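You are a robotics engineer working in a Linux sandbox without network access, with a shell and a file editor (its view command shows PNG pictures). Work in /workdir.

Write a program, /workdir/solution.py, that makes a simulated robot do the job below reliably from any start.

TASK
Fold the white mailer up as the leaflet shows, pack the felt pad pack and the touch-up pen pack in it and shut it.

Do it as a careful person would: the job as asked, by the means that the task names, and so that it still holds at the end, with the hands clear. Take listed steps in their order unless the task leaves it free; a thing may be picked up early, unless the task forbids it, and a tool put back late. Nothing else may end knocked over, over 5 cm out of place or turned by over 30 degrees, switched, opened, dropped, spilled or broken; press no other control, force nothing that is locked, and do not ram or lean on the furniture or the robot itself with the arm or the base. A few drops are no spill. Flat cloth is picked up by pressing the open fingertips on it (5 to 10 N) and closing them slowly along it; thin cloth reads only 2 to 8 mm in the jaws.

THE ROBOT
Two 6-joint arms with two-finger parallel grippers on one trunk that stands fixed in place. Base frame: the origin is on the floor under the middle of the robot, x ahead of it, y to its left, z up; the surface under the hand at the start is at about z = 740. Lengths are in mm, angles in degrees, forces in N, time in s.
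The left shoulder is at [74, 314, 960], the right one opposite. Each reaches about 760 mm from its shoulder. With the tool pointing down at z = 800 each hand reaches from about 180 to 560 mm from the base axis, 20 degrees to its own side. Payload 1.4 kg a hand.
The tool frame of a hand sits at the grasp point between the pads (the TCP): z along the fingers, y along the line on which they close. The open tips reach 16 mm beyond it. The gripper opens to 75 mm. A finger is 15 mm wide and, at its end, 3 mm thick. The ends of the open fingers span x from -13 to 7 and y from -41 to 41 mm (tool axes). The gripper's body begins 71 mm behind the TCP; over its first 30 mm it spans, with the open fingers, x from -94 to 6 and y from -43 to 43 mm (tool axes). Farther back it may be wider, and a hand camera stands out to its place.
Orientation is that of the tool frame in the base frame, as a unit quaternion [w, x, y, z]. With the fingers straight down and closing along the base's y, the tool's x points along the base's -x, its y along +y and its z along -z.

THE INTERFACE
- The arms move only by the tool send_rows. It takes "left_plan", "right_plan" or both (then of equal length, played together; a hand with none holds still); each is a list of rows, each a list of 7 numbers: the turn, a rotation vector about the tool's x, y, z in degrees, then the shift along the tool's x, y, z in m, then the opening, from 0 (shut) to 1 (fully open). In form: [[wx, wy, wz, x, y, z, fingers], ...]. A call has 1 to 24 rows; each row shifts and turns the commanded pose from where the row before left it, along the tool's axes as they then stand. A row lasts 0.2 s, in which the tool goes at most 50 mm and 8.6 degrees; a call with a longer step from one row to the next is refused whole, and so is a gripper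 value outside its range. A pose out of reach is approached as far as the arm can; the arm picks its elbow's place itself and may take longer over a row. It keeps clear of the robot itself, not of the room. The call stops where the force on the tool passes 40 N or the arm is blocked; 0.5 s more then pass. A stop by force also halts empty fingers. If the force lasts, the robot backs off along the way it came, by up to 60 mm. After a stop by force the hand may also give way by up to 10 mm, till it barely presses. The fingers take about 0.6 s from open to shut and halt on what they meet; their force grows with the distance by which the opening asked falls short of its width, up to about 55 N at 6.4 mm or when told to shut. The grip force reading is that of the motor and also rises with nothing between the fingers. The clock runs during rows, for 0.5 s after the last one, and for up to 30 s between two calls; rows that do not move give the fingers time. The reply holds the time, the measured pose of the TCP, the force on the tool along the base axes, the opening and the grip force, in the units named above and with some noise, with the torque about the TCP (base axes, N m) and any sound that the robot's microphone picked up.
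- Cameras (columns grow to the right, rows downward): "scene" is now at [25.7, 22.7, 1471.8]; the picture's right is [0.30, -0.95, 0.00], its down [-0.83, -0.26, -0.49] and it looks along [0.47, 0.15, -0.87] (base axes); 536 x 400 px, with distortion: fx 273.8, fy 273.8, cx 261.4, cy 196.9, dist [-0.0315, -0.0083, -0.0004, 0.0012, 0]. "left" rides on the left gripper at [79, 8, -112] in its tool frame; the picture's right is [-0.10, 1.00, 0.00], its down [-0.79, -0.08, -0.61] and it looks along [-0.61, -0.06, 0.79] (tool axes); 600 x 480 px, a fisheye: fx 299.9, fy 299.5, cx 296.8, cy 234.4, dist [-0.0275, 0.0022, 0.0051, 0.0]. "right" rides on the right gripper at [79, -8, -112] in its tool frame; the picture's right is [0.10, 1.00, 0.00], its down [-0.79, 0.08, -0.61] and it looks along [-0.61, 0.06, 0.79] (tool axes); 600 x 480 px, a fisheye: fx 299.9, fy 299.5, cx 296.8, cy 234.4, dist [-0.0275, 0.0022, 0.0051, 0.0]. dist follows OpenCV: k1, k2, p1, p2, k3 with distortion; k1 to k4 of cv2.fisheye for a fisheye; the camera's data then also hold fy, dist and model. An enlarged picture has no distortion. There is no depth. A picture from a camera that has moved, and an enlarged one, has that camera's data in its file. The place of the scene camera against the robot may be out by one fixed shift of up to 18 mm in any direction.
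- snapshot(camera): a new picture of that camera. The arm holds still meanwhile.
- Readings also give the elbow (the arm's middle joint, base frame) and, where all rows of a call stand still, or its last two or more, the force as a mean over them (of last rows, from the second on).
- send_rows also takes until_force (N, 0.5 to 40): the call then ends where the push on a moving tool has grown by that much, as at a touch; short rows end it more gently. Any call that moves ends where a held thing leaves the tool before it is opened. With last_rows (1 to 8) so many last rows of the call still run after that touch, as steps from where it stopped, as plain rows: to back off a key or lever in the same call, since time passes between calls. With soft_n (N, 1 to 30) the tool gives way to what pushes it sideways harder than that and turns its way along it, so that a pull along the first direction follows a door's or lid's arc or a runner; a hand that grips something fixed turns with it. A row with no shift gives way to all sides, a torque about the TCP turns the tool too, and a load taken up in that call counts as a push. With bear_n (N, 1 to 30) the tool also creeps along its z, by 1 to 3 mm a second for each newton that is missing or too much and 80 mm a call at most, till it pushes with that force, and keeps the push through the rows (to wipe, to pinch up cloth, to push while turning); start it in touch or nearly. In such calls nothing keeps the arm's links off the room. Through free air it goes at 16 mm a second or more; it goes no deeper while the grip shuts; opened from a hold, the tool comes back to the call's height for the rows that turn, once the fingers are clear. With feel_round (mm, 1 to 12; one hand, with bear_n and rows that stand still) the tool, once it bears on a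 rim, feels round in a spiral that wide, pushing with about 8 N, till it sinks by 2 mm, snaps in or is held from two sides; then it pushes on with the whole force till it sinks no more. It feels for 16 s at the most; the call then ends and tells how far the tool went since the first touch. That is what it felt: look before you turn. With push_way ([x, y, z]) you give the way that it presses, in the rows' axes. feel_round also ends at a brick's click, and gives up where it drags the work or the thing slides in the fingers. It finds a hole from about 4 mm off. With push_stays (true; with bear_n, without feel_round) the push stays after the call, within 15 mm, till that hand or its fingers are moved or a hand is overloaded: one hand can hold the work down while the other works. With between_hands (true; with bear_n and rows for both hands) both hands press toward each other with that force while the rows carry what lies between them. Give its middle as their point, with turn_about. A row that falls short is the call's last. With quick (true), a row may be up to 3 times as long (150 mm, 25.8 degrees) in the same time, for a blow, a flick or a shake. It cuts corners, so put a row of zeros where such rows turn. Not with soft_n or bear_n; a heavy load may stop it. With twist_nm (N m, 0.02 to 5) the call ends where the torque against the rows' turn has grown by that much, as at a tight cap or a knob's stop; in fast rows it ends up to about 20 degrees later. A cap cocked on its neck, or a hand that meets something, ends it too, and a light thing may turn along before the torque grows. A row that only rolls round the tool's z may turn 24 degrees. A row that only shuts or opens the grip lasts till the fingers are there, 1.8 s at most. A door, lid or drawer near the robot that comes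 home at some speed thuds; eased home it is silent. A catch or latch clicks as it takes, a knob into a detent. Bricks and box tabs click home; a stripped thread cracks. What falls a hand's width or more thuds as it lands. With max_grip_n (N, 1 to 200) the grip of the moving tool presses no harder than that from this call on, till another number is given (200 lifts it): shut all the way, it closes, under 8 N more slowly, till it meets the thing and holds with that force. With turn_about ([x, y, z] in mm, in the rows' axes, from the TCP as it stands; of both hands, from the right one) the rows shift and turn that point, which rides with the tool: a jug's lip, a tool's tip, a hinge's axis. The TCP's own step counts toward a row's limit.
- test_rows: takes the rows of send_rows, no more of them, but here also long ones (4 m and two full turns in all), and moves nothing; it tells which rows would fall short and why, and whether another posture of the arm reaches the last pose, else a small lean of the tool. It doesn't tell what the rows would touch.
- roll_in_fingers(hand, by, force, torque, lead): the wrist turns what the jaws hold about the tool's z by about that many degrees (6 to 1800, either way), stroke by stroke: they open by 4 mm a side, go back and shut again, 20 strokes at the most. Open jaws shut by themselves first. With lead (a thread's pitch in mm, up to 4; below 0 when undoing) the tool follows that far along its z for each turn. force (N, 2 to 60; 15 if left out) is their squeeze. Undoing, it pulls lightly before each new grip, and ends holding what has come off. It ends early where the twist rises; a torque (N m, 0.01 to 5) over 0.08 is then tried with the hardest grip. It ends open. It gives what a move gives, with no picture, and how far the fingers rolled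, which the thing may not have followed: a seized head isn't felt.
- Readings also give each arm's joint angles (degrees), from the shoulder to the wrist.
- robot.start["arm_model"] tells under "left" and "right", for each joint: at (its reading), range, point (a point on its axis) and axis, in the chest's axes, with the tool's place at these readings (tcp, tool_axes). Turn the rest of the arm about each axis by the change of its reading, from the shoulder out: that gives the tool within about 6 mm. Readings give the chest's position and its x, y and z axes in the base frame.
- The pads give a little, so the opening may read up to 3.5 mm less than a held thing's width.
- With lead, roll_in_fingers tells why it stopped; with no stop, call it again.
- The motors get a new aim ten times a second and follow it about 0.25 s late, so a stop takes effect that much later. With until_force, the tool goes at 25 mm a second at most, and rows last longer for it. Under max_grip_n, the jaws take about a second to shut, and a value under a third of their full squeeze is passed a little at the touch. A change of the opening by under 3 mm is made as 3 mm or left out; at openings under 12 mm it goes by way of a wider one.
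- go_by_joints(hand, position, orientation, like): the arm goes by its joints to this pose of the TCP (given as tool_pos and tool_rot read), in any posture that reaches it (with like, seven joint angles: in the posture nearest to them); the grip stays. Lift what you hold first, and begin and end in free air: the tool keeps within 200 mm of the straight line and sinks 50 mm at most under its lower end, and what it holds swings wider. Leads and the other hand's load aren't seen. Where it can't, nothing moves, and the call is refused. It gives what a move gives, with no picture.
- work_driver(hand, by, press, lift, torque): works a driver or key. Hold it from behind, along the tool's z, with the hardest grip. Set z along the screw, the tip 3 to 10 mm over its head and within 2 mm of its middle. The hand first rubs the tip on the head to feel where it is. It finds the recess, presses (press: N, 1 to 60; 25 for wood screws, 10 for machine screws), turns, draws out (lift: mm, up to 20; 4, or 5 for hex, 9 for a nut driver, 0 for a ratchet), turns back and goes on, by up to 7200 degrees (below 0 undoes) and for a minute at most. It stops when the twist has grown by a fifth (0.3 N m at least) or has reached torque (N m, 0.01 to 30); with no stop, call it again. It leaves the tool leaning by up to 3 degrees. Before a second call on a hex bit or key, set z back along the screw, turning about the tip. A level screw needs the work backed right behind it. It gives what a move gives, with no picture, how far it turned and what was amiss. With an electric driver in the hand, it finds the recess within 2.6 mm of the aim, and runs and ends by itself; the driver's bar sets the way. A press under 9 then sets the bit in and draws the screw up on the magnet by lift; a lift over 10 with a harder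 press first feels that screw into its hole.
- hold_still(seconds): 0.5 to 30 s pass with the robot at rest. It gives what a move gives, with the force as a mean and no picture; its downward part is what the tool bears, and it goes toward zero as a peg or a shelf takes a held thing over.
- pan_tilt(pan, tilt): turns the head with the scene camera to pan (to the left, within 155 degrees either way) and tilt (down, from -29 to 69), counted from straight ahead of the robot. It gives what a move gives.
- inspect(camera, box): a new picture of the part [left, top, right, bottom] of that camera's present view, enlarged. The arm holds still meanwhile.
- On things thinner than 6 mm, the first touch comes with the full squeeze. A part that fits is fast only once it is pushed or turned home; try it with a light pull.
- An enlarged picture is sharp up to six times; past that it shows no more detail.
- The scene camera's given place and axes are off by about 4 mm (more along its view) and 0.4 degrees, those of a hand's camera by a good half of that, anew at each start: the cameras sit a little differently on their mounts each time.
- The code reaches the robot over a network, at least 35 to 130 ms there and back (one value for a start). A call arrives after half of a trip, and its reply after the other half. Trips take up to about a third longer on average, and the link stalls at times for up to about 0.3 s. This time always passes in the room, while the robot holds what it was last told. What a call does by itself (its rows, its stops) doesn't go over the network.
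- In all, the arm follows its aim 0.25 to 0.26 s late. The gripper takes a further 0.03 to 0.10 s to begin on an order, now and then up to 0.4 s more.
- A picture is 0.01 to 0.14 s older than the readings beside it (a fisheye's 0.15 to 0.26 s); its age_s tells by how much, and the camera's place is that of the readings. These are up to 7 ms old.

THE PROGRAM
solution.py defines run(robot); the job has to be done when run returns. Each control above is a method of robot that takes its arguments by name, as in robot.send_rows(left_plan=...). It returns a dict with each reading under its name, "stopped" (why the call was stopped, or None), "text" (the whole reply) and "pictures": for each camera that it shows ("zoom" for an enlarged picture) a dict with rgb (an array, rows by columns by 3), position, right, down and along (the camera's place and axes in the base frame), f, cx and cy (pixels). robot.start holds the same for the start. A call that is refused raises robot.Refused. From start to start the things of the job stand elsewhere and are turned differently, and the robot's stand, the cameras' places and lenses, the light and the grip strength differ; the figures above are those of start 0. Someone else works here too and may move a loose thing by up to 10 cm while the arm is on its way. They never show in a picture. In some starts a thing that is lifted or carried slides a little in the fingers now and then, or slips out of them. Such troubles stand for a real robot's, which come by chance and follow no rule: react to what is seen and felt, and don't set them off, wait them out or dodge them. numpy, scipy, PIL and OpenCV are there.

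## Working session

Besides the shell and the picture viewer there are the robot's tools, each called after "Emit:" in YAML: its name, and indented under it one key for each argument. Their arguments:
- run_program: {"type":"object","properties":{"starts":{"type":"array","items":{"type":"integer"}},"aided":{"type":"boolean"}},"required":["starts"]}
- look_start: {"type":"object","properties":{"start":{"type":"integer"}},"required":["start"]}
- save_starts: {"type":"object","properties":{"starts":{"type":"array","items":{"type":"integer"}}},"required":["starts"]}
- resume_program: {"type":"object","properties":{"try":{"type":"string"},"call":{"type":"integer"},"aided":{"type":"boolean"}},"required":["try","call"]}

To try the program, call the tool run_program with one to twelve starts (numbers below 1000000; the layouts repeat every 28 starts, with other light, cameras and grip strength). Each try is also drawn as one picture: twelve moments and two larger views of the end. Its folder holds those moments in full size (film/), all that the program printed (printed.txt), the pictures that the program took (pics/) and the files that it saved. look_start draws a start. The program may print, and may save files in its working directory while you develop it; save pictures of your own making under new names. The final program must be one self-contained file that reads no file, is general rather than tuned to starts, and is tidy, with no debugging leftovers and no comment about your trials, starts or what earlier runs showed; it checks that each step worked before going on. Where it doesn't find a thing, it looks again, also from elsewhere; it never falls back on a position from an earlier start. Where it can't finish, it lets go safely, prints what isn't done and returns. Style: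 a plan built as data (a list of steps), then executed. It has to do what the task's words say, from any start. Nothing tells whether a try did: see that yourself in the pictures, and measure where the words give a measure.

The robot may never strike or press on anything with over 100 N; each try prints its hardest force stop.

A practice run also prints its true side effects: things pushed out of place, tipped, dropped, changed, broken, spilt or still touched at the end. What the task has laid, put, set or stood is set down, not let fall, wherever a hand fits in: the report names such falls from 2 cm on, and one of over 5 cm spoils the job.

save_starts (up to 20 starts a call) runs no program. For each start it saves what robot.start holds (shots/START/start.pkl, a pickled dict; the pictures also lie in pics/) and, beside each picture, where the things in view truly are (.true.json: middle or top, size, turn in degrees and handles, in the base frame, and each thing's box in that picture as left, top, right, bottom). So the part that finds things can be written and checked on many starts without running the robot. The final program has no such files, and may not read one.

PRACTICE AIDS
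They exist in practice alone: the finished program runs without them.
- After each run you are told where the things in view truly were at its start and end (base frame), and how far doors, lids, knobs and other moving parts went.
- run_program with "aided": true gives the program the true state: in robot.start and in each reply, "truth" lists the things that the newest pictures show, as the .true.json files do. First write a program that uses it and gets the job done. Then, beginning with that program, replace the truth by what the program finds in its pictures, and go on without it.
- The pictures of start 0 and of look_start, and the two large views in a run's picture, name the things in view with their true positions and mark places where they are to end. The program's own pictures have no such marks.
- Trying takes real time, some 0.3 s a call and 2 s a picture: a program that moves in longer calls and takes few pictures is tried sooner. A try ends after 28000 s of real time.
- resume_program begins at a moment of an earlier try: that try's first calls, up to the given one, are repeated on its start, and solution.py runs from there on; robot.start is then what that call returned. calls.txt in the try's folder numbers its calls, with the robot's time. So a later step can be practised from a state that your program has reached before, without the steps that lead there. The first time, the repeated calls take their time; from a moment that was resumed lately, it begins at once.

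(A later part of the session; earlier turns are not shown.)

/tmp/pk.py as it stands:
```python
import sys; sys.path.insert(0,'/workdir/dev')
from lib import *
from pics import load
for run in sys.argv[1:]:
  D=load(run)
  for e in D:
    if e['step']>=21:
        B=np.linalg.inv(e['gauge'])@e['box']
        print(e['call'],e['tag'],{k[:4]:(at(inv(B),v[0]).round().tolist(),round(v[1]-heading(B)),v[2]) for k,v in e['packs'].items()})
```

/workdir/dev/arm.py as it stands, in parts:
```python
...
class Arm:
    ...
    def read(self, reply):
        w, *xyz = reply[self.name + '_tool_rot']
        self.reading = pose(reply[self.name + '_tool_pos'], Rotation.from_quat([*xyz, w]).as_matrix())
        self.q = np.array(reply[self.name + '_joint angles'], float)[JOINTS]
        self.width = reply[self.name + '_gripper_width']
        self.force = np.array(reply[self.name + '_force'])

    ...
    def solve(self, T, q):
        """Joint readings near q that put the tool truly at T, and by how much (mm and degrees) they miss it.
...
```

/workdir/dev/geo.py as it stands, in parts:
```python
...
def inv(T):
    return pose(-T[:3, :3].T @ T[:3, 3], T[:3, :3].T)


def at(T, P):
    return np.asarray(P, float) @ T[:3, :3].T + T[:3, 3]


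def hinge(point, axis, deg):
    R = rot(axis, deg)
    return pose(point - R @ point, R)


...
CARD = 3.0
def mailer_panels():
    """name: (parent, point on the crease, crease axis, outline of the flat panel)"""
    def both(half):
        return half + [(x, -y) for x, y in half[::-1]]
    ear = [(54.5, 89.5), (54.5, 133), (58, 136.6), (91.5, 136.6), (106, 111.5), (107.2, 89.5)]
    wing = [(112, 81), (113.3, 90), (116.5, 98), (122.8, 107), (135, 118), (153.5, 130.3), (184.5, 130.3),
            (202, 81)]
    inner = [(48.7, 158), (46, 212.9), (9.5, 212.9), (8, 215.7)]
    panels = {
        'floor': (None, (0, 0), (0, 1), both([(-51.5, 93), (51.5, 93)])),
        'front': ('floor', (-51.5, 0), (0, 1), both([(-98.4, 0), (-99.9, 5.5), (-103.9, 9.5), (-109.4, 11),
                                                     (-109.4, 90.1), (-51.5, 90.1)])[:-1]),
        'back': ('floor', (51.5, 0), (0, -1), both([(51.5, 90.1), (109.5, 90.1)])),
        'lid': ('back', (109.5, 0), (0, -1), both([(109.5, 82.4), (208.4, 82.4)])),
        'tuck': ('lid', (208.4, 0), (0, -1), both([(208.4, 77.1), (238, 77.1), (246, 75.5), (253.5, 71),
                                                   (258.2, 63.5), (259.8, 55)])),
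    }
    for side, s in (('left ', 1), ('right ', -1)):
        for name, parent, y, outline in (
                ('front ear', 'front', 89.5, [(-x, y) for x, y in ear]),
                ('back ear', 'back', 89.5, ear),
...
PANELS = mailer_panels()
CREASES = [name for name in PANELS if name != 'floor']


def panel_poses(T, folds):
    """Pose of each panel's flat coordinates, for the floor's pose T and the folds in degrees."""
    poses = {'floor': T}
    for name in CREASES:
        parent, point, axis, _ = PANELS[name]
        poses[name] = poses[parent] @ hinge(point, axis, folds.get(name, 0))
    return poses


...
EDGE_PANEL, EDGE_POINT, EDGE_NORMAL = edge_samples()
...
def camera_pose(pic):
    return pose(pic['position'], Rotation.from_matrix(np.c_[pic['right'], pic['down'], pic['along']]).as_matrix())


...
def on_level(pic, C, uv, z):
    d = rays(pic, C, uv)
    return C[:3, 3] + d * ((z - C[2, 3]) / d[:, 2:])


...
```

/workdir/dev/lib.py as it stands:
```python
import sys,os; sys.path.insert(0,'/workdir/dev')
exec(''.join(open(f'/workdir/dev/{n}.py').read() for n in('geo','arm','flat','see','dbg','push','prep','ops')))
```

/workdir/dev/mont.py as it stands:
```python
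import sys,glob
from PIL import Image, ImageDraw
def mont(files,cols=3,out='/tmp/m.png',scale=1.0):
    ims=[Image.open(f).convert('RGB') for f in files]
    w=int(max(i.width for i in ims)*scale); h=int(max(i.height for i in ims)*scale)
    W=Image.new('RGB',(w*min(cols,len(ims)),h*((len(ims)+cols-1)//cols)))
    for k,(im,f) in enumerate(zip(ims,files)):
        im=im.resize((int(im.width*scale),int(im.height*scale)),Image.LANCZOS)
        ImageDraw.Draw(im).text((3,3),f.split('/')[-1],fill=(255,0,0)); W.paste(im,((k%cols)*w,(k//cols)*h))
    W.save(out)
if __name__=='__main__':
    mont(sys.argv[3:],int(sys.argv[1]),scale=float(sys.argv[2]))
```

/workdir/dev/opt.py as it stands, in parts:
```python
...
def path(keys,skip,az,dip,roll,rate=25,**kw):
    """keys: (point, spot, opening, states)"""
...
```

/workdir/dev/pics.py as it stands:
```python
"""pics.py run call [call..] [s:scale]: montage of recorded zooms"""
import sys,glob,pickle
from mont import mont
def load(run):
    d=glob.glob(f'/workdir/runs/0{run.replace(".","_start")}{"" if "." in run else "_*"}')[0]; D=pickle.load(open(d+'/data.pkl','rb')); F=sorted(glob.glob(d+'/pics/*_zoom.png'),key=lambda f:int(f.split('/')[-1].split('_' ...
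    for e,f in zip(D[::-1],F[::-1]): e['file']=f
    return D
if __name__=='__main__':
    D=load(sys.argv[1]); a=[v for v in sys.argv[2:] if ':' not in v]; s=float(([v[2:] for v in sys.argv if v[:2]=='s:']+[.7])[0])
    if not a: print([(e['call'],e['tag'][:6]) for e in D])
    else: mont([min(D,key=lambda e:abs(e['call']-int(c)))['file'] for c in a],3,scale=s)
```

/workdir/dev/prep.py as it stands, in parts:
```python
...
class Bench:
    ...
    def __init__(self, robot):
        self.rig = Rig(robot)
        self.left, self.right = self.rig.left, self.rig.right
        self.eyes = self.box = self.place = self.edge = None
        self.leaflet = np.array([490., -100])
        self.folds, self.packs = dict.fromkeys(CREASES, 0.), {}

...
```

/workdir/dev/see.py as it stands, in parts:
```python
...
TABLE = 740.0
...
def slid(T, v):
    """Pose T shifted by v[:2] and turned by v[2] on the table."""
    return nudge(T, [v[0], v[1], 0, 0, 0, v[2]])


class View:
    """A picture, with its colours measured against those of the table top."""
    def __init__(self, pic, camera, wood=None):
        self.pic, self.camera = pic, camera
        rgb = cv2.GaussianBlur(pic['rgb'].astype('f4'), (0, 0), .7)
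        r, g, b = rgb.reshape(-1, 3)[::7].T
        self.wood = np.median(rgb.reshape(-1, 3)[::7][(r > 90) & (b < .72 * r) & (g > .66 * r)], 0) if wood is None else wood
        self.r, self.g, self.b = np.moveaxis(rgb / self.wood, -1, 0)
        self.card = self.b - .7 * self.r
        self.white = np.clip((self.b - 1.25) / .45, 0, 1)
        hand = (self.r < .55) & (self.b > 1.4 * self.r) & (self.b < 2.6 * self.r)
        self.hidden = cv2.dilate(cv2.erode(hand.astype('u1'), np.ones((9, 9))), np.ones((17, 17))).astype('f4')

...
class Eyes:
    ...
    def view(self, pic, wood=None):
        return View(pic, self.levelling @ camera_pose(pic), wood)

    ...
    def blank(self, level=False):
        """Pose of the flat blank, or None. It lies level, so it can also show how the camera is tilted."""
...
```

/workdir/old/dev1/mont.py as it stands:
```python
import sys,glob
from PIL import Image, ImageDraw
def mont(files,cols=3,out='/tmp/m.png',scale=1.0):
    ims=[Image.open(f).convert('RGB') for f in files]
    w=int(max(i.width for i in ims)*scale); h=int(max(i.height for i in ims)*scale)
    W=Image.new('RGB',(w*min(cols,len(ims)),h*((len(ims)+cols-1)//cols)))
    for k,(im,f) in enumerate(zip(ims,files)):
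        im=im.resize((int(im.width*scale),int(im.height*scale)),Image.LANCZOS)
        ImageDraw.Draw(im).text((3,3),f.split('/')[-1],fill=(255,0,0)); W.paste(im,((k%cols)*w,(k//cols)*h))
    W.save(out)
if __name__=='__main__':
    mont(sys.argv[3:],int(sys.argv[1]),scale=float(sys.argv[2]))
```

Emit:
resume_program:
  try: "081_start2"
  call: 470
  aided: true

```text
start 2: the program ran to its end; ended at 1054 s after 117 calls; force stops 0; side effects: none; picture: runs/082_start2/film.png
truly, at the start (base frame, mm): white mailer middle [473.0, 109.0, 741.0], turned 153.0 degrees; felt pad pack middle [327.0, -202.0, 748.0], turned 114.0 degrees; white mailer inside top [471.0, 105.0, 743.0], turned 153.0 degrees; touch-up pen pack middle [601.0, 351.0, 748.0], turned -141.0 degrees; white mailer tuck flap middle [364.0, -100.0, 741.0], turned to -0.0 degrees (shut 90.0, open 0.0); white mailer lid middle [399.0, -33.0, 741.0], turned to -0.0 degrees (shut 90.0, open 0.0); white mailer right lid wing middle [307.0, 14.0, 741.0], turned to 0.0 degrees (shut 90.0, open 0.0); white mailer left lid wing middle [490.0, -81.0, 741.0], turned to 0.0 degrees (shut 90.0, open 0.0); white mailer back wall middle [435.0, 37.0, 741.0], turned to -0.0 degrees (shut 90.0, open 0.0); white mailer right back ear middle [336.0, 90.0, 741.0], turned to 0.0 degrees (shut 90.0, open 0.0); white mailer left back ear middle [536.0, -13.0, 741.0], turned to 0.0 degrees (shut 90.0, open 0.0); white mailer right outer wall middle [364.0, 165.0, 741.0], turned to -0.0 degrees (shut 90.0, open 0.0); white mailer right wall top middle [335.0, 180.0, 741.0], turned to -0.0 degrees (shut 90.0, open 0.0); white mailer right inner wall middle [307.0, 194.0, 741.0], turned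 to -0.0 degrees (shut 90.0, open 0.0); white mailer left outer wall middle [581.0, 52.0, 741.0], turned to -0.0 degrees (shut 90.0, open 0.0); white mailer left wall top middle [610.0, 37.0, 741.0], turned to -0.0 degrees (shut 90.0, open 0.0)
truly, at the end (base frame, mm): white mailer middle [451.0, 54.0, 741.0], turned -84.0 degrees; touch-up pen pack middle [439.0, 52.0, 751.0], turned 96.0 degrees; white mailer right wall top middle [461.0, -36.0, 800.0], turned to 79.8 degrees (shut 90.0, open 0.0); white mailer left wall top middle [441.0, 144.0, 800.0], turned to 81.8 degrees (shut 90.0, open 0.0); white mailer right front ear middle [432.0, -39.0, 769.0], turned to 89.5 degrees (shut 90.0, open 0.0); white mailer right outer wall middle [462.0, -39.0, 771.0], turned to 89.6 degrees (shut 90.0, open 0.0); white mailer left front ear middle [412.0, 140.0, 769.0], turned to 89.4 degrees (shut 90.0, open 0.0); white mailer right inner wall middle [461.0, -32.0, 773.0], turned to 99.4 degrees (shut 90.0, open 0.0); white mailer left outer wall middle [441.0, 147.0, 771.0], turned to 89.6 degrees (shut 90.0, open 0.0); white mailer right lid wing middle [461.0, -26.0, 776.0], turned to 94.7 degrees (shut 90.0, open 0.0); white mailer left inner wall middle [442.0, 140.0, 772.0], turned to 97.4 degrees (shut 90.0, open 0.0); white mailer left lid wing middle [444.0, 134.0, 776.0], turned to 94.7 degrees (shut 90.0, open 0.0); white mailer lid middle [452.0, 54.0, 797.0], turned to 91.5 degrees (shut 90.0, open 0.0); white mailer front wall middle [400.0, 48.0, 770.0], turned to 89.3 degrees (shut 90.0, open 0.0); white mailer tuck flap middle [403.0, 49.0, 769.0], turned to 88.1 degrees (shut 90.0, open 0.0); white mailer back wall middle [502.0, 60.0, 771.0], turned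 to 91.2 degrees (shut 90.0, open 0.0)
truly, parts that move: white mailer tuck flap turns from 90 (shut) to 0 (open) degrees: -0 at the start, -0 to 160.8 on the way, 88.1 at the end; white mailer lid turns from 90 (shut) to 0 (open) degrees: -0 at the start, -4.1 to 91.5 on the way, 91.5 at the end; white mailer right lid wing turns from 90 (shut) to 0 (open) degrees: 0 at the start, 0 to 161.1 on the way, 94.7 at the end; white mailer left lid wing turns from 90 (shut) to 0 (open) degrees: 0 at the start, -0.2 to 161.8 on the way, 94.7 at the end; white mailer back wall turns from 90 (shut) to 0 (open) degrees: -0 at the start, -0 to 146.5 on the way, 91.2 at the end; white mailer right back ear turns from 90 (shut) to 0 (open) degrees: 0 at the start, -24.4 to 172 on the way, 89.6 at the end; white mailer left back ear turns from 90 (shut) to 0 (open) degrees: 0 at the start, -24.4 to 171.4 on the way, 89.5 at the end; white mailer right outer wall turns from 90 (shut) to 0 (open) degrees: -0 at the start, -0.1 to 90.6 on the way, 89.6 at the end
end call 587 front=89 back=91 lid=92 tuck=89 lfe=89 lbe=90 lw=95 lo=90 lt=82 li=97 rfe=90 rbe=90 rw=95 ro=90 rt=80 ri=99
```

```bash
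cd /workdir/dev; cut -c1-170 ../runs/082_start2/log.txt; python /tmp/pk.py 82 | cut -c1-150 | head -12
```

```text
== 21 pack_in ('felt pad pack', 'right') call 470 try 0
  478 seen [-3.9 -2.3  0. ]: lfe=90 li=98 lo=90 lt=82 rbe=90 rfe=90 ri=99 ro=90 rt=80 @455,57,741 y5 t0 | r[ -74 -380   77]w75
  480 gripped:  | r[ -78 -382    7]w44
  483 in: back=89 front=89 lbe=90 | r[ 13 -41  38]w44
  485 set: @456,57,741 | r[ 15 -41  16]w44
  488 shove:  | r[ 19 -21  15]w37
  look [442.5  64.4] 5.1 front=89 back=89 lfe=90 lbe=90 lo=90 lt=82 li=98 rfe=90 rbe=90 ro=90 rt=80 ri=99
== 22 pack_in ('pen pack', 'left') call 491 try 0
  496 seen [-1.9 -0.5  0. ]:  | l[-16 391  79]w75
  498 gripped:  | l[-17 391   8]w27
  502 in:  | l[-16  21  41]w27
  504 set:  | l[-13  21  18]w27
  look [439.9  65.3] 5.8 front=89 back=89 lfe=90 lbe=90 lo=90 lt=82 li=98 rfe=90 rbe=90 ro=90 rt=80 ri=99
== 23 fold_tuck ('right',) call 509 try 0
  512 hold: @454,58,742 y6 | l[54 65 85]w2
  look [440.5  65. ] 6.1 front=89 back=89 lfe=90 lbe=90 lo=90 lt=82 li=98 rfe=90 rbe=90 ro=90 rt=80 ri=99
  526 tuck: back=90 lid=2 tuck=161 @451,57,745 t3 | r[ 42 -15 120]w0
  look [438.2  64.3] 6.1 front=89 back=90 tuck=84 lfe=90 lbe=90 lo=90 lt=82 li=98 rfe=90 rbe=90 ro=90 rt=80 ri=99
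== 24 fold_wing ('right',) call 528 try 0
  538 wing: rw=161 tuck=80 @453,58,743 t2 | r[ 44 -44  95]w0
  539 back: rw=95 | r[ 16 -92  97]w0
  look [439.9  64.9] 6.5 front=89 back=90 tuck=84 lfe=90 lbe=90 lo=90 lt=82 li=98 rfe=90 rbe=90 rw=95 ro=90 rt=80 ri=99
== 25 fold_wing ('left',) call 541 try 0
  look [440.2  64.6] 6.2 front=90 back=90 tuck=84 lfe=90 lbe=90 lo=90 lt=82 li=98 rfe=90 rbe=90 rw=95 ro=90 rt=80 ri=99
  546 hold: front=90 @453,57,742 t0 | r[-51 -47  49]w3
  look [439.9  64.2] 5.9 front=90 back=90 tuck=80 lfe=90 lbe=90 lo=90 lt=82 li=98 rfe=90 rbe=90 rw=95 ro=90 rt=80 ri=99
  557 wing: back=88 li=97 lw=162 lid=-4 @455,54,741 y5 | l[ 49  47 100]w0
  558 back: back=89 lfe=89 lw=95 | l[ 18  95 100]w0
  look [442.1  61.7] 5.5 front=90 back=89 tuck=80 lfe=89 lbe=90 lw=95 lo=90 lt=82 li=97 rfe=90 rbe=90 rw=95 ro=90 rt=80 ri=99
== 26 shut_lid ('left',) call 560 try 0
  563 wedge: tuck=114 @455,55,741 | l[ 38  18 149]w42
  564 lid 20: back=91 lid=14 tuck=121 | l[ 11  18 137]w39
  look [442.1  61.9] 5.6 front=90 back=91 lid=14 tuck=121 lfe=89 lbe=90 lw=95 lo=90 lt=82 li=97 rfe=90 rbe=90 rw=95 ro=90 rt=80 ri=99
  568 lid 39: lid=32 tuck=125 @454,54,741 y6 | l[ -9  16 116]w33
  look [440.2  61.3] 6.2 front=90 back=91 lid=32 tuck=125 lfe=89 lbe=90 lw=95 lo=90 lt=82 li=97 rfe=90 rbe=90 rw=95 ro=90 rt=80 ri=99
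    570 {} stopped in row 7 (left hand): the held thing left the tool; the commanded pose is now the measured one
  571 lid 57: lfe=90 lid=53 tuck=120 @452,53,742 | l[-24  15  93]w34
  look [439.1  60.5] 6.4 front=90 back=91 lid=53 tuck=120 lfe=90 lbe=90 lw=95 lo=90 lt=82 li=97 rfe=90 rbe=90 rw=95 ro=90 rt=80 ri=99
  573 lid 73: lid=76 tuck=101 @454,53,741 | l[-32  16  70]w35
  look [441.1  60.5] 6.4 front=90 back=91 lid=76 tuck=101 lfe=90 lbe=90 lw=95 lo=90 lt=82 li=97 rfe=90 rbe=90 rw=95 ro=90 rt=80 ri=99
  575 open u=68: lid=77 tuck=100 @451,54,741 | l[-45  17  66]w60
  look [438.2  61. ] 6.8 front=90 back=91 lid=77 tuck=100 lfe=90 lbe=90 lw=95 lo=90 lt=82 li=97 rfe=90 rbe=90 rw=95 ro=90 rt=80 ri=99
  578 down: front=89 lfe=89 lid=90 tuck=89 | l[-44  17  57]w60
  579 press: lid=92 tuck=88 | l[-46  20  52]w60
  580 ease:  | l[-48  17  67]w60
  look [438.2  61.2] 6.7 front=89 back=91 lid=92 tuck=89 lfe=89 lbe=90 lw=95 lo=90 lt=82 li=97 rfe=90 rbe=90 rw=95 ro=90 rt=80 ri=99
485 set {'felt': ([14.0, -19.0, 16.0], -89, 16), 'touc': ([2.0, 403.0, 7.0], -146, 0)}
488 shove {'felt': ([24.0, -17.0, 10.0], -86, 0), 'touc': ([2.0, 403.0, 7.0], -146, 0)}
491 look {'felt': ([24.0, -17.0, 10.0], -86, 0), 'touc': ([2.0, 403.0, 7.0], -146, 0)}
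504 set {'felt': ([25.0, -17.0, 10.0], -87, 0), 'touc': ([-15.0, 1.0, 18.0], 90, 7)}
509 look {'felt': ([26.0, -19.0, 10.0], -88, 0), 'touc': ([-13.0, 0.0, 10.0], 90, 0)}
513 look {'felt': ([26.0, -18.0, 11.0], -89, 0), 'touc': ([-13.0, 0.0, 11.0], 89, 0)}
526 tuck {'felt': ([27.0, -18.0, 12.0], -89, 3), 'touc': ([-12.0, 1.0, 14.0], 90, 3)}
528 look {'felt': ([27.0, -18.0, 12.0], -89, 3), 'touc': ([-12.0, 1.0, 13.0], 89, 3)}
541 look {'felt': ([26.0, -19.0, 11.0], -88, 2), 'touc': ([-13.0, 1.0, 12.0], 90, 2)}
544 look {'felt': ([26.0, -18.0, 10.0], -88, 0), 'touc': ([-13.0, 0.0, 10.0], 90, 0)}
547 look {'felt': ([26.0, -19.0, 11.0], -89, 0), 'touc': ([-13.0, 0.0, 11.0], 89, 0)}
560 look {'felt': ([25.0, -18.0, 10.0], -88, 0), 'touc': ([-14.0, 1.0, 10.0], 90, 0)}
```

```bash
cd /workdir/dev; python - <<'E'
from pics import load
for r in ('81.1','81.2','81.3','81.4','82','77','80','68','69','70','71','72','75','76','78'):
    try: D=load(r)
    except Exception as e: print(r,e); continue
    print(r,len(D),sum(e['tag']=='look' for e in D),sorted({e['step'] for e in D}))
D=load('81.2'); print([(e['call'],e['step']) for e in D if e['tag']=='look'])
E
```

```text
81.1 66 39 [6, 7, 8, 11, 12, 13, 14, 15, 16, 17, 18, 19, 20, 21, 22, 23, 24, 25, 26]
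81.2 71 44 [6, 7, 8, 11, 12, 13, 14, 15, 16, 17, 18, 19, 20, 21, 22, 23, 24, 25, 26]
81.3 68 41 [6, 7, 8, 11, 12, 13, 14, 15, 16, 17, 18, 19, 20, 21, 22, 23, 24, 25, 26]
81.4 24 12 [6, 7, 8, 11]
82 19 14 [21, 22, 23, 24, 25, 26]
77 20 14 [21, 22, 23, 24, 25, 26, 27, 28]
80 51 32 [8, 11, 12, 13, 14, 15, 16, 17, 18, 19, 20, 21, 22, 23, 24, 25, 26, 27, 28]
68 32 12 [6, 7, 8, 9, 10, 11, 12, 13, 14, 15, 16, 17, 18]
69 11 0 [9]
70 14 7 [6, 7, 8, 9]
71 41 21 [6, 7, 8, 9, 10, 11, 12, 13, 14, 15, 16, 17]
72 10 4 [17, 18, 19]
75 48 26 [9, 11, 12, 13, 14, 15, 16, 17, 18, 19, 20, 21, 22, 23, 24, 25, 26, 27]
76 24 17 [21, 22, 23, 24, 25, 26, 27, 28]
78 13 5 [6, 7, 8]
[(265, 6), (287, 6), (292, 6), (302, 7), (308, 8), (320, 8), (326, 11), (336, 11), (346, 12), (352, 13), (362, 13), (372, 14), (381, 15), (387, 16), (397, 16), (403, 17), (411, 17), (429, 18), (435, 19), (443, 19), (451, 19), (470, 20), (495, 21), (511, 22), (515, 23), (530, 23), (543, 24), (546, 25), (549, 25), (562, 25), (569, 26), (571, 26), (573, 26), (575, 26), (577, 26), (579, 26), (581, 26), (583, 26), (598, 26), (604, 26), (606, 26), (619, 26), (624, 26), (636, 26)]
```

```bash
cd /workdir/dev; python pics.py 81.2 292 302 320 346 381 411 429 470 511 530 549 573 s:0.9; python -c "
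from PIL import Image; print(Image.open('/tmp/m.png').size)"
```

```text
(1446, 1424)
```

View /tmp/m.png

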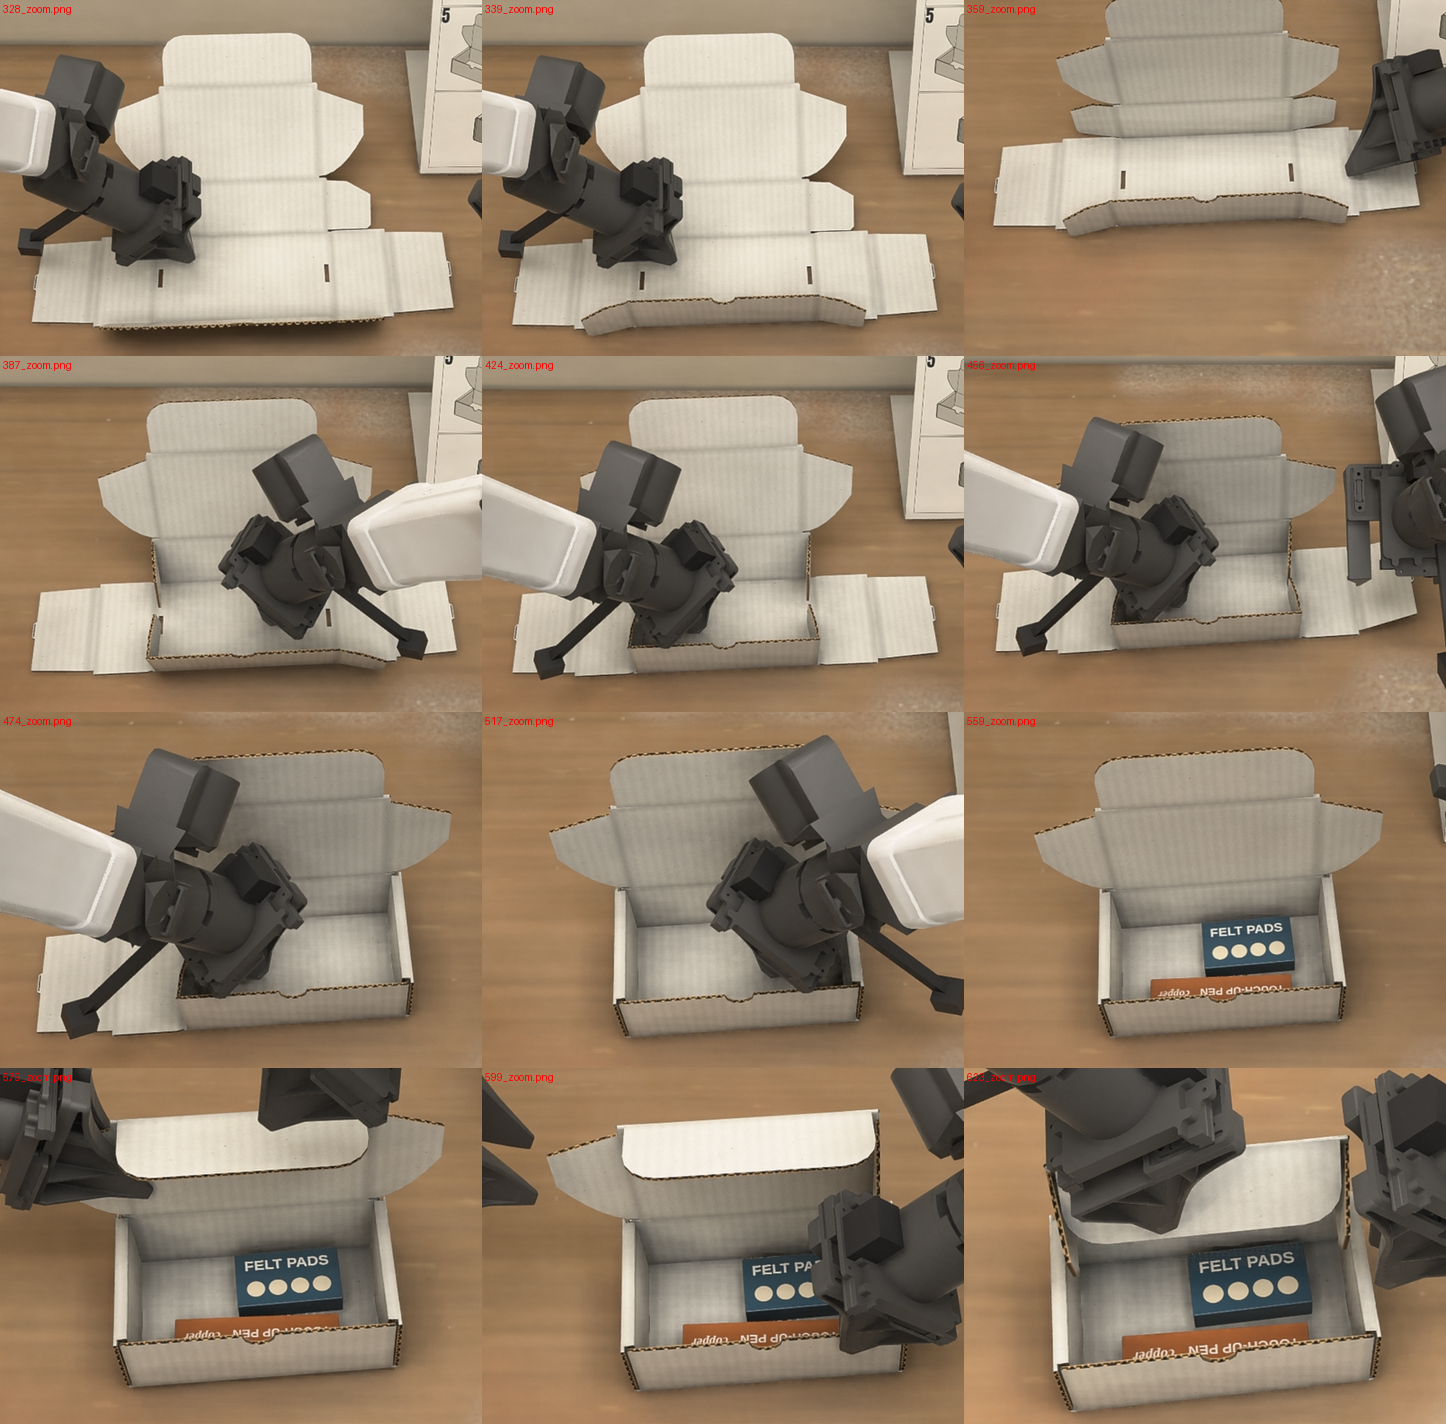

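```bash
cd /workdir; for r in 081_start2 080_start10 082_start2 068_start10 067_start10 071_start10 070_start10; do echo $r $(ls runs/$r/pics/*.png | wc -l) $(ls runs/$r/pics | grep scene.png | sort -n | tr '\n' ' ' | cut -c1-200); done; ls runs | sed -n '66,90p' | tr '\n' ' '; cat runs/081_start2/pics/328_zoom.json | tr -d ' \n' | cut -c1-600; echo; cat dev/lib.py dev/util.py dev/mont.py; grep -n "HAND =" -A3 dev/push.py; grep -n "def off_leaflet" -A8 dev/push.py
```

```text
081_start2 160 000_scene.png 004_scene.png 005_scene.png 007_scene.png 035_scene.png 037_scene.png 038_scene.png 053_scene.png 054_scene.png 055_scene.png 070_scene.png 071_scene.png 095_scene.png 097_scene.png 117_
080_start10 56 484_scene.png 506_scene.png
082_start2 24 527_scene.png 545_scene.png
068_start10 38 412_scene.png 434_scene.png
067_start10 51 057_scene.png 058_scene.png 081_scene.png 097_scene.png 116_scene.png 138_scene.png 165_scene.png 182_scene.png 194_scene.png 204_scene.png 216_scene.png 242_scene.png
071_start10 43
070_start10 16
060_start10 061_start10 062_start10 063_start10 064_start10 065_start10 066_start10 067_start10 068_start10 069_start10 070_start10 071_start10 072_start10 073_start10 074_start10 075_start10 076_start10 077_start10 078_start10 079_start10 080_start10 081_start1 081_start2 081_start3 081_start4 {"position":[29.8,-0.0,1472.9],"right":[0.0006,-1.0,0.0],"down":[-0.8658,-0.0005,-0.5004],"along":[0.5004,0.0003,-0.8658],"f":892.3,"cx":336.3,"cy":303.6,"age_s":0.038}

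import sys,os; sys.path.insert(0,'/workdir/dev')
exec(''.join(open(f'/workdir/dev/{n}.py').read() for n in('geo','arm','flat','see','dbg','push','prep','ops')))
import numpy as np, cv2, json
def load(f):
    c=json.load(open(f[:-4]+'.json')); c={k:(np.array(v) if isinstance(v,list) else v) for k,v in c.items()}
    c['rgb']=cv2.imread(f)[:,:,::-1].copy(); return c
def proj(c,P):
    P=np.asarray(P,float)-c['position']; z=P@c['along']; x=P@c['right']/z; y=P@c['down']/z
    if c.get('model')=='fisheye':
        X=P@c['right'];Y=P@c['down'];r=np.hypot(X,Y)+1e-9; t=np.arctan2(r,z); k=c['dist']
        td=t*(1+k[0]*t**2+k[1]*t**4+k[2]*t**6+k[3]*t**8); x=X/r*td; y=Y/r*td
    elif c.get('model')=='radial':
        k1,k2,p1,p2,k3=c['dist']; r2=x*x+y*y; g=1+k1*r2+k2*r2**2+k3*r2**3
        x,y=x*g+2*p1*x*y+p2*(r2+2*x*x),y*g+p1*(r2+2*y*y)+2*p2*x*y
    return np.stack([x*c['f']+c['cx'],y*c.get('fy',c['f'])+c['cy']],-1)
def rect(c,o,ex,ey,xr,yr,s):
    X,Y=np.meshgrid(np.arange(xr[0]*s,xr[1]*s)/s,np.arange(yr[1]*s,yr[0]*s,-1)/s)
    uv=proj(c,np.array(o)+X[...,None]*ex+Y[...,None]*ey).astype(np.float32)
    return cv2.remap(c['rgb'],uv[...,0],uv[...,1],cv2.INTER_CUBIC)
def grid(im,xr,yr,s,step=10):
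    im=im.copy(); ov=im.copy()
    for x in range(int(np.ceil(xr[0]/step))*step,xr[1],step):
        u=int((x-xr[0])*s); cv2.line(ov,(u,0),(u,im.shape[0]),(255,0,0) if x%50==0 else (0,120,255),1)
        if x%(2*step)==0: cv2.putText(im,str(x),(u+1,10),0,.35,(255,255,0),1);cv2.putText(ov,str(x),(u+1,10),0,.35,(255,255,0),1)
    for y in range(int(np.ceil(yr[0]/step))*step,yr[1],step):
        v=int((yr[1]-y)*s); cv2.line(ov,(0,v),(im.shape[1],v),(255,0,0) if y%50==0 else (0,120,255),1)
        if y%(2*step)==0: cv2.putText(im,str(y),(0,v-1),0,.35,(255,255,0),1);cv2.putText(ov,str(y),(0,v-1),0,.35,(255,255,0),1)
    return cv2.addWeighted(im,.65,ov,.35,0)
def save(im,f='/tmp/m.png'): cv2.imwrite(f,im[:,:,::-1])
import sys,glob
from PIL import Image, ImageDraw
def mont(files,cols=3,out='/tmp/m.png',scale=1.0):
    ims=[Image.open(f).convert('RGB') for f in files]
    w=int(max(i.width for i in ims)*scale); h=int(max(i.height for i in ims)*scale)
    W=Image.new('RGB',(w*min(cols,len(ims)),h*((len(ims)+cols-1)//cols)))
    for k,(im,f) in enumerate(zip(ims,files)):
        im=im.resize((int(im.width*scale),int(im.height*scale)),Image.LANCZOS)
        ImageDraw.Draw(im).text((3,3),f.split('/')[-1],fill=(255,0,0)); W.paste(im,((k%cols)*w,(k//cols)*h))
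    W.save(out)
if __name__=='__main__':
    mont(sys.argv[3:],int(sys.argv[1]),scale=float(sys.argv[2]))
4:HAND = np.array([(x, y, z) for y in (-1, 1) for x, y, z in ((0, 41 * y, 16), (-30, 62 * y, -56), (-94, 50 * y, -60),
5-                                                            (105, 22 * y, -112), (-44, 30 * y, -195))])
6-# Places on the cut edges with room for a fingertip, and the way in which it pushes there.
7-RIMS = np.array([[(x, s * y), (u, s * v)] for s in (1, -1) for x, y, u, v in (
22:def off_leaflet(leaflet, points):
23-    """The least distance of these points from the leaflet, which leans back from its near left corner."""
24-    x, y, z = np.moveaxis(np.asarray(points), -1, 0)
25-    ahead, beside = leaflet[0] + .5 * (z - TABLE) - x, y - leaflet[1]
26-    return np.where((ahead > 0) & (beside > 0), np.hypot(ahead, beside), np.maximum(ahead, beside)).min(-1)
27-
28-
29-def twist_between(A, B):
30-    """The slide (mm) and turn (mm at the radius of gyration) of the blank's hub from pose A to pose B."""
```

```bash
cd /workdir/dev; cat > track.py <<'E'


# ---------------------------------------------------------------- following the folds
def flat_labels():
    """Which panel lies at each millimetre of the flat blank."""
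    labels = np.full((460, 460), -1, 'i4')
    for k, panel in enumerate(PANELS.values()):
        cv2.fillPoly(labels, [((panel[3] + [150, 230])[:, ::-1] * 16).astype('i4')], k, shift=4)
    return labels


LABELS = flat_labels()
FACES = [np.array([[(x, y, z, 1) for x, y in panel[3]] for z in (-CARD / 2, CARD / 2)]) for panel in PANELS.values()]
CUTS = np.stack([EDGE_POINT + a * np.cross(Z, EDGE_NORMAL) + b * Z for a, b in ((-2, -1.2), (2, -1.2), (2, 1.2), (-2, 1.2))], 1)


class Likeness:
    """Compares an enlarged picture with drawings of the mailer: its white faces, less the brown cut edges."""

    def __init__(self, view, known):
        self.view, self.known = view, known.astype('f4')
        self.gain = (2 * view.card - 1) * self.known
        pic = view.pic
        self.lens = np.array([[pic['f'], 0, pic['cx']], [0, pic['f'], pic['cy']], [0, 0, 1]]) @ inv(view.camera)[:3]

    def drawing(self, box, folds):
        def pixels(P):
            return (P[..., :2] / P[..., 2:] * 16).astype('i4')
        poses = np.array(list(panel_poses(box, folds).values()))
        image, lenses, back = np.zeros(self.gain.shape, 'u1'), self.lens @ poses, np.linalg.inv(poses)
        for lens, faces in zip(lenses, FACES):
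            for face in pixels(faces @ lens.T):
                cv2.fillPoly(image, [face], 1, shift=4)
        eyes = (back @ self.view.camera[:, 3])[:, :3]
        facing = ((eyes[EDGE_PANEL] - EDGE_POINT) * EDGE_NORMAL).sum(1) > 90
        panel = EDGE_PANEL[facing]
        points = poses[panel] @ np.c_[EDGE_POINT + EDGE_NORMAL, np.ones(len(facing))][facing, :, None]
        points = (points[..., 0] @ back.transpose(0, 2, 1))[..., :3]
        share = points[..., 2:] / (points[..., 2:] - eyes[:, None, 2:] + 1e-9)
        crossing = np.clip(points + share * (eyes[:, None] - points) + [150.5, 230.5, 0], 0, 459).astype(int)
        covered = (LABELS[crossing[..., 0], crossing[..., 1]] == np.arange(len(poses))[:, None]) & (share[..., 0] > .001)
        cuts = CUTS[facing] @ lenses[panel, :, :3].transpose(0, 2, 1) + lenses[panel, None, :, 3]
        return cv2.fillPoly(image, list(pixels(cuts[~covered.any(0)])), 0, shift=4)

    def score(self, box, folds):
        return float(np.vdot(self.drawing(box, folds), self.gain))
E
cat > ds.py <<'E'
from lib import *
exec(open('/workdir/dev/track.py').read())
import glob,util
from pics import load as _load
def view_of(f,lev,wood=None):
    pic=util.load(f); return View(pic,lev@camera_pose(pic),wood)
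def dataset(run,looks=True):
    D=_load(run); d=os.path.dirname(D[0]['file']); num=lambda f:int(f.split('/')[-1].split('_')[0])
    S=[f for f in glob.glob(d+'/*_scene.png') if num(f)<num(D[0]['file'])]
    if D[0]['step']!=6 or not S: S=[f for f in glob.glob('/workdir/runs/'+({'10':'067_start10'}.get(d.split('start')[1][:-5]) or '081_start'+d.split('start')[1][:-5])+'/pics/*_scene.png') if '10/' in f or num(f)<num(_load('81.'+d.split('start')[1][:-5])[0]['file'])]
    whole=view_of(max(S,key=num),D[0]['levelling'],D[0]['wood'])
    for e in D: e['whole']=whole
    return [e for e in D if e['tag']=='look' or not looks]
E
python - <<'E'
from ds import *
import time
D=dataset('81.2'); ims=[]
for c in (320,381,470,573):
    e=next(e for e in D if e['call']==c); v=view_of(e['file'],e['levelling'],e['wood'])
    v.card=np.clip(((v.b-v.r)/(v.r+.3)-.05)/.35,0,1)
    L=Likeness(v,np.ones(v.r.shape)); t=time.time()
    for _ in range(50): L.score(e['box'],e['folds'])
    print((time.time()-t)/50)
    im=L.drawing(e['box'],e['folds']); ims.append(np.dstack([im,v.card,v.card*(1-.5*v.hidden)])*255)
cv2.imwrite('/tmp/m.png',np.vstack([np.hstack(ims[:2]),np.hstack(ims[2:])])[...,::-1].astype('u1'))
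E
```

```text
0.0009012937545776368
0.000931243896484375
0.000817251205444336
0.0008669328689575195
```

View /tmp/m.png

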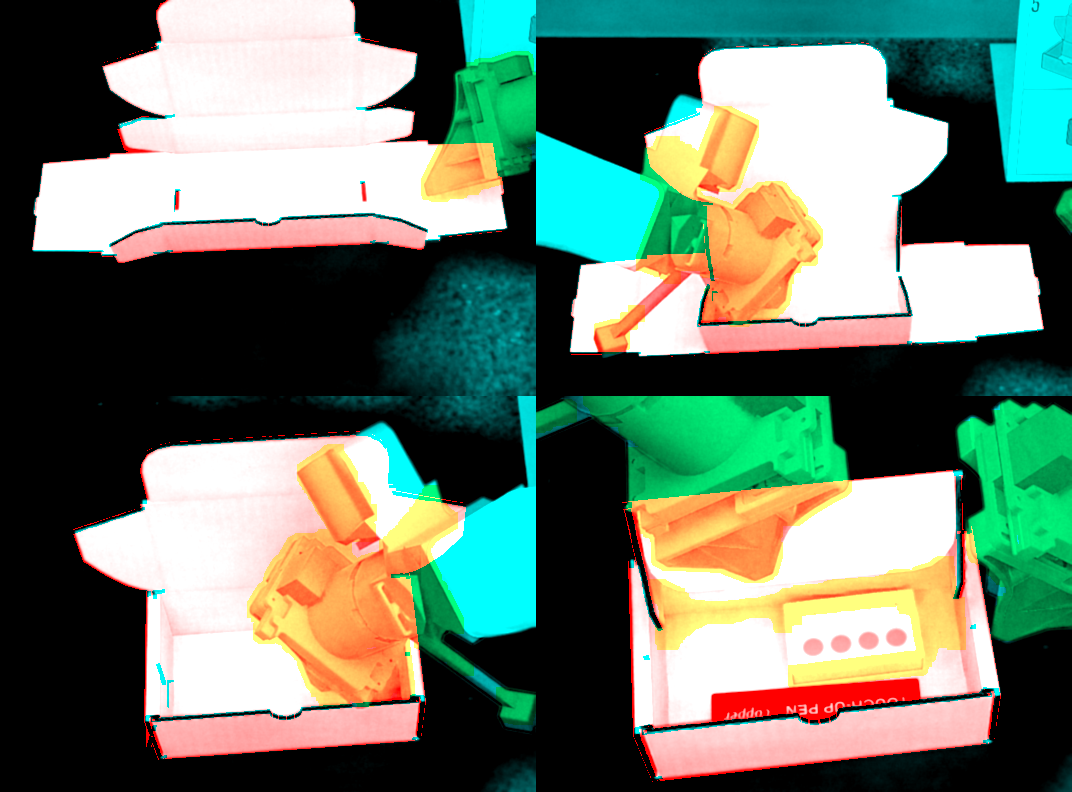

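```bash
cd /workdir/dev; python - <<'E'
s=open('geo.py').read()
s=s.replace("""        'floor': (None, (0, 0), (0, 1), both([(-51.5, 93), (51.5, 93)])),""","""        'floor': ('table', (51.5, 0), (0, 1), both([(-51.5, 93), (51.5, 93)])),""")
s=s.replace("""'back': ('floor', (51.5, 0)""","""'back': ('table', (51.5, 0)""")
s=s.replace("""CREASES = [name for name in PANELS if name != 'floor']
""","")
s=s.replace('''    """Pose of each panel's flat coordinates, for the floor's pose T and the folds in degrees."""
    poses = {'floor': T}
    for name in CREASES:
        parent, point, axis, _ = PANELS[name]
        poses[name] = poses[parent] @ hinge(point, axis, folds.get(name, 0))''','''    """Pose of each panel's flat coordinates, for the mailer's pose T and the folds in degrees."""
    poses = {}
    for name, (parent, point, axis, _) in PANELS.items():
        poses[name] = poses.get(parent, T) @ hinge(point, axis, folds.get(name, 0))''')
open('geo.py','w').write(s)
s=open('prep.py').read(); s=s.replace("dict.fromkeys(CREASES, 0.)","dict.fromkeys(PANELS, 0.)"); open('prep.py','w').write(s)
s=open('see.py').read()
s=s.replace("self.card = self.b - .7 * self.r","self.card = np.clip(((self.b - self.r) / (self.r + .3) - .05) / .32, 0, 1)")
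open('see.py','w').write(s)
s=open('track.py').read()
s=s.replace("((-2, -1.2), (2, -1.2), (2, 1.2), (-2, 1.2))","((-2, -1.5), (2, -1.5), (2, 1.5), (-2, 1.5))")
s=s.replace("share = points[..., 2:] / (points","share = (points[..., 2:] - np.sign(eyes[:, None, 2:]) * CARD / 2) / (points").replace("(share[..., 0] > .001)","(share[..., 0] > 0)")
s=s[:s.index("    def score")]+'''    def scan(self, options):
        """The pair (pose, folds) that is most like the picture, of options (pose, folds, how far-fetched)."""
        return max(options, key=lambda option: np.vdot(self.drawing(*option[:2]), self.gain) - option[2])[:2]

    def refine(self, box, folds, levels):
        """Gauss-Newton steps on blurred pictures; what the picture does not show stays as it is."""
        def state(x):
            x = x * PER_MM
            return slid(box, x[:3]), {name: folds[name] + a for name, a in zip(PANELS, x[3:])}

        def blurred(image):
            image = image * self.known
            for _ in range(level):
                image = cv2.pyrDown(image)
            return image.ravel() * 2 ** (level / 2)
        x = np.zeros(len(PER_MM))
        for level in levels:
            steps = np.eye(len(x)) * 2 ** level / 2
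            J = np.array([blurred(self.drawing(*state(x + d)) - self.drawing(*state(x - d)).astype('f4')) for d in steps]) / 2 ** level
            misfit = blurred(self.view.card - self.drawing(*state(x)))
            x += np.linalg.solve(J @ J.T + (STAY + DAMP) * np.eye(len(x)), J @ misfit - STAY * x)
        self.doubt = dict(zip(PANELS, (np.sqrt(np.diag(np.linalg.inv(J @ J.T + .01 * np.eye(len(x))))) * PER_MM)[3:]))
        return state(x)

    def fit(self, box, folds, loose):
        """loose: the groups of creases that may stand anywhere."""
        for first in (True, False):
            for group in loose:
                grid = itertools.product(*[range(*SWINGS[name.split()[-1]], (2, 6, 15)[len(group) - 1]) for name in group])
                options = [{**folds, **dict(zip(group, angles))} for angles in grid]
                box, folds = self.scan([(box, folds, 0)] + [(box, option, 15) for option in options])
            if first:
                moves = itertools.product(range(-32, 33, 8), range(-32, 33, 8), range(-15, 16, 5))
                box, folds = self.scan([(slid(box, move), folds, 10 * np.linalg.norm(move)) for move in moves])
            for name in PANELS:
                if name[-3:] in ('ear', 'ing') and folds[name] < 45:
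                    box, folds = self.scan([(box, {**folds, name: folds[name] + a}, 2 * abs(a)) for a in range(-30, 31, 3)])
            box, folds = self.refine(box, folds, (3, 3, 2, 2, 1) if first else (2, 1, 1, 1))
        return box, folds


STAY, DAMP = .3, .3
PER_MM = np.array([1, 1, .3] + [{'floor': .1, 'back': .4, 'lid': .5, 'outer': .5}.get(name.split()[-1], 1.2) for name in PANELS])
SWINGS = {'floor': (0, 60), 'front': (0, 150), 'back': (0, 120), 'lid': (-12, 97), 'tuck': (-12, 140), 'ear': (-40, 130),
          'wing': (-30, 130), 'outer': (0, 91), 'top': (0, 91), 'inner': (0, 106)}


def open_to_view(view, before, scenery, arms):
    """The pixels that show only the mailer or the table: no hand, arm or pack, and nothing white behind."""
    rows, columns = np.mgrid[:view.r.shape[0], :view.r.shape[1]]
    uv = before.pixels(on_level(view.pic, view.camera, np.stack([columns, rows], -1), TABLE)).reshape(*rows.shape, 2).astype('f4')
    behind = cv2.remap(scenery, uv[..., 0], uv[..., 1], cv2.INTER_LINEAR)
    hidden = (view.hidden > 0).astype('u1')
    for T, _, points in arms:
        for a, b, radius in ((points[2], points[4], 52), (points[4], points[5], 48)):
            for P in np.linspace(a, b, 12):
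                depth = at(inv(view.camera), P)[2]
                cv2.circle(hidden, view.pixels(P).clip(-9999, 9999).astype(int), int(radius * view.pic['f'] / depth), 1, -1)
    return 1 - hidden, behind
E
echo ok
```

```text
ok  File "<stdin>", line 22
    s=s[:s.index("    def score")]+'''    def scan(self, options):
                                   ^
SyntaxError: unterminated triple-quoted string literal (detected at line 80)
```

```bash
cd /workdir/dev; grep -n "def parts" -B12 -A14 body.py | cut -c1-220; grep -n CREASES *.py | cut -c1-80
```

```text
29-FING={s:finger(s) for s in(1,-1)}
30-BODY=Hull(cube((-94,6),(-43,43),(-71,-90))); MOT=Hull(cyl((-44,0,-90),(-44,0,-195),29)); LUG=Hull(cube((-90,-70),(-14,14),(-88,-112)))
31-CAM={s:Hull(np.r_[(cube((-12,12),(-12,12),(-22,2))@rot([0,1,0],-38).T)+[79,8*s,-112]]) for s in(1,-1)}
32-STALK={s:Hull(cyl((-15,0,-122),(85,8*s,-122),6,4)) for s in(1,-1)}
33-M5=Hull(cyl((0,0,30),(0,0,97),30)); BR=Hull(cube((-30,70),(-32,32),(22,45))); J4=Hull(cube((40,100),(-34,34),(-30,40)))
34-_c={}
35-def bar(L,r):
36-    k=(round(L),r)
37-    if k not in _c: _c[k]=Hull(cyl((0,0,0),(0,0,k[0]),r,8))
38-    return _c[k]
39-def frame(p,z,x=(.3,.5,.8)):
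40-    z=unit(z); y=unit(np.cross(z,x)); return pose(p,np.c_[np.cross(y,z),y,z])
41:def parts(arm,q,w,chain=None):
42-    T,ax,pt=(chain or arm.true_chain)(q); s=arm.side; out=[]
43-    for sg in(1,-1):
44-        F=T@pose([0,sg*w/2,0])
45-        out+=[(n+'+-'[sg<0],h,F) for n,h in zip(('tip','finger','carriage'),FING[sg])]
46-    out+=[('body',BODY,T),('motor',MOT,T),('lug',LUG,T),('cam',CAM[s],T),('stalk',STALK[s],T)]
47-    W=at(T,[-44,0,-166]); F=frame(W,pt[4]-W,pt[3]-W)
48-    out+=[('m5',M5,F),('bracket',BR,F),('j4',J4,F)]
49-    d=pt[3]-pt[2]; d-=ax[2]*(d@ax[2]); up=unit(np.cross(ax[2],d)); up*=np.sign(up@(pt[2]-pt[1])); e=pt[3]-d+up*60
50-    for n,a,b,r in(('fore',pt[3],e,36),('upper',pt[2],pt[1],45)): out.append((n,bar(np.linalg.norm(b-a),r),frame(a,b-a)))
51-    return out
52-def slab(name):
53-    o=PANELS[name][3]; o=o.astype('f4')
54-    lo,hi=o.min(0),o.max(0); G=np.array([(x,y) for x in np.arange(lo[0]+1,hi[0],5) for y in np.arange(lo[1]+1,hi[1],5) if cv2.pointPolygonTest(o,(float(x),float(y)),False)>0]).reshape(-1,2)
55-    E=np.concatenate([a+(b-a)*np.arange(int(np.linalg.norm(a-b)/2)+1)[:,None]/(int(np.linalg.norm(a-b)/2)+1) for a,b in zip(o,np.roll(o,-1,0))])
geo.py:126:CREASES = [name for name in PANELS if name != 'floor']
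geo.py:132:    for name in CREASES:
prep.py:37:        self.folds, self.packs = dict.fromkeys(CREASES, 0.), {}
```

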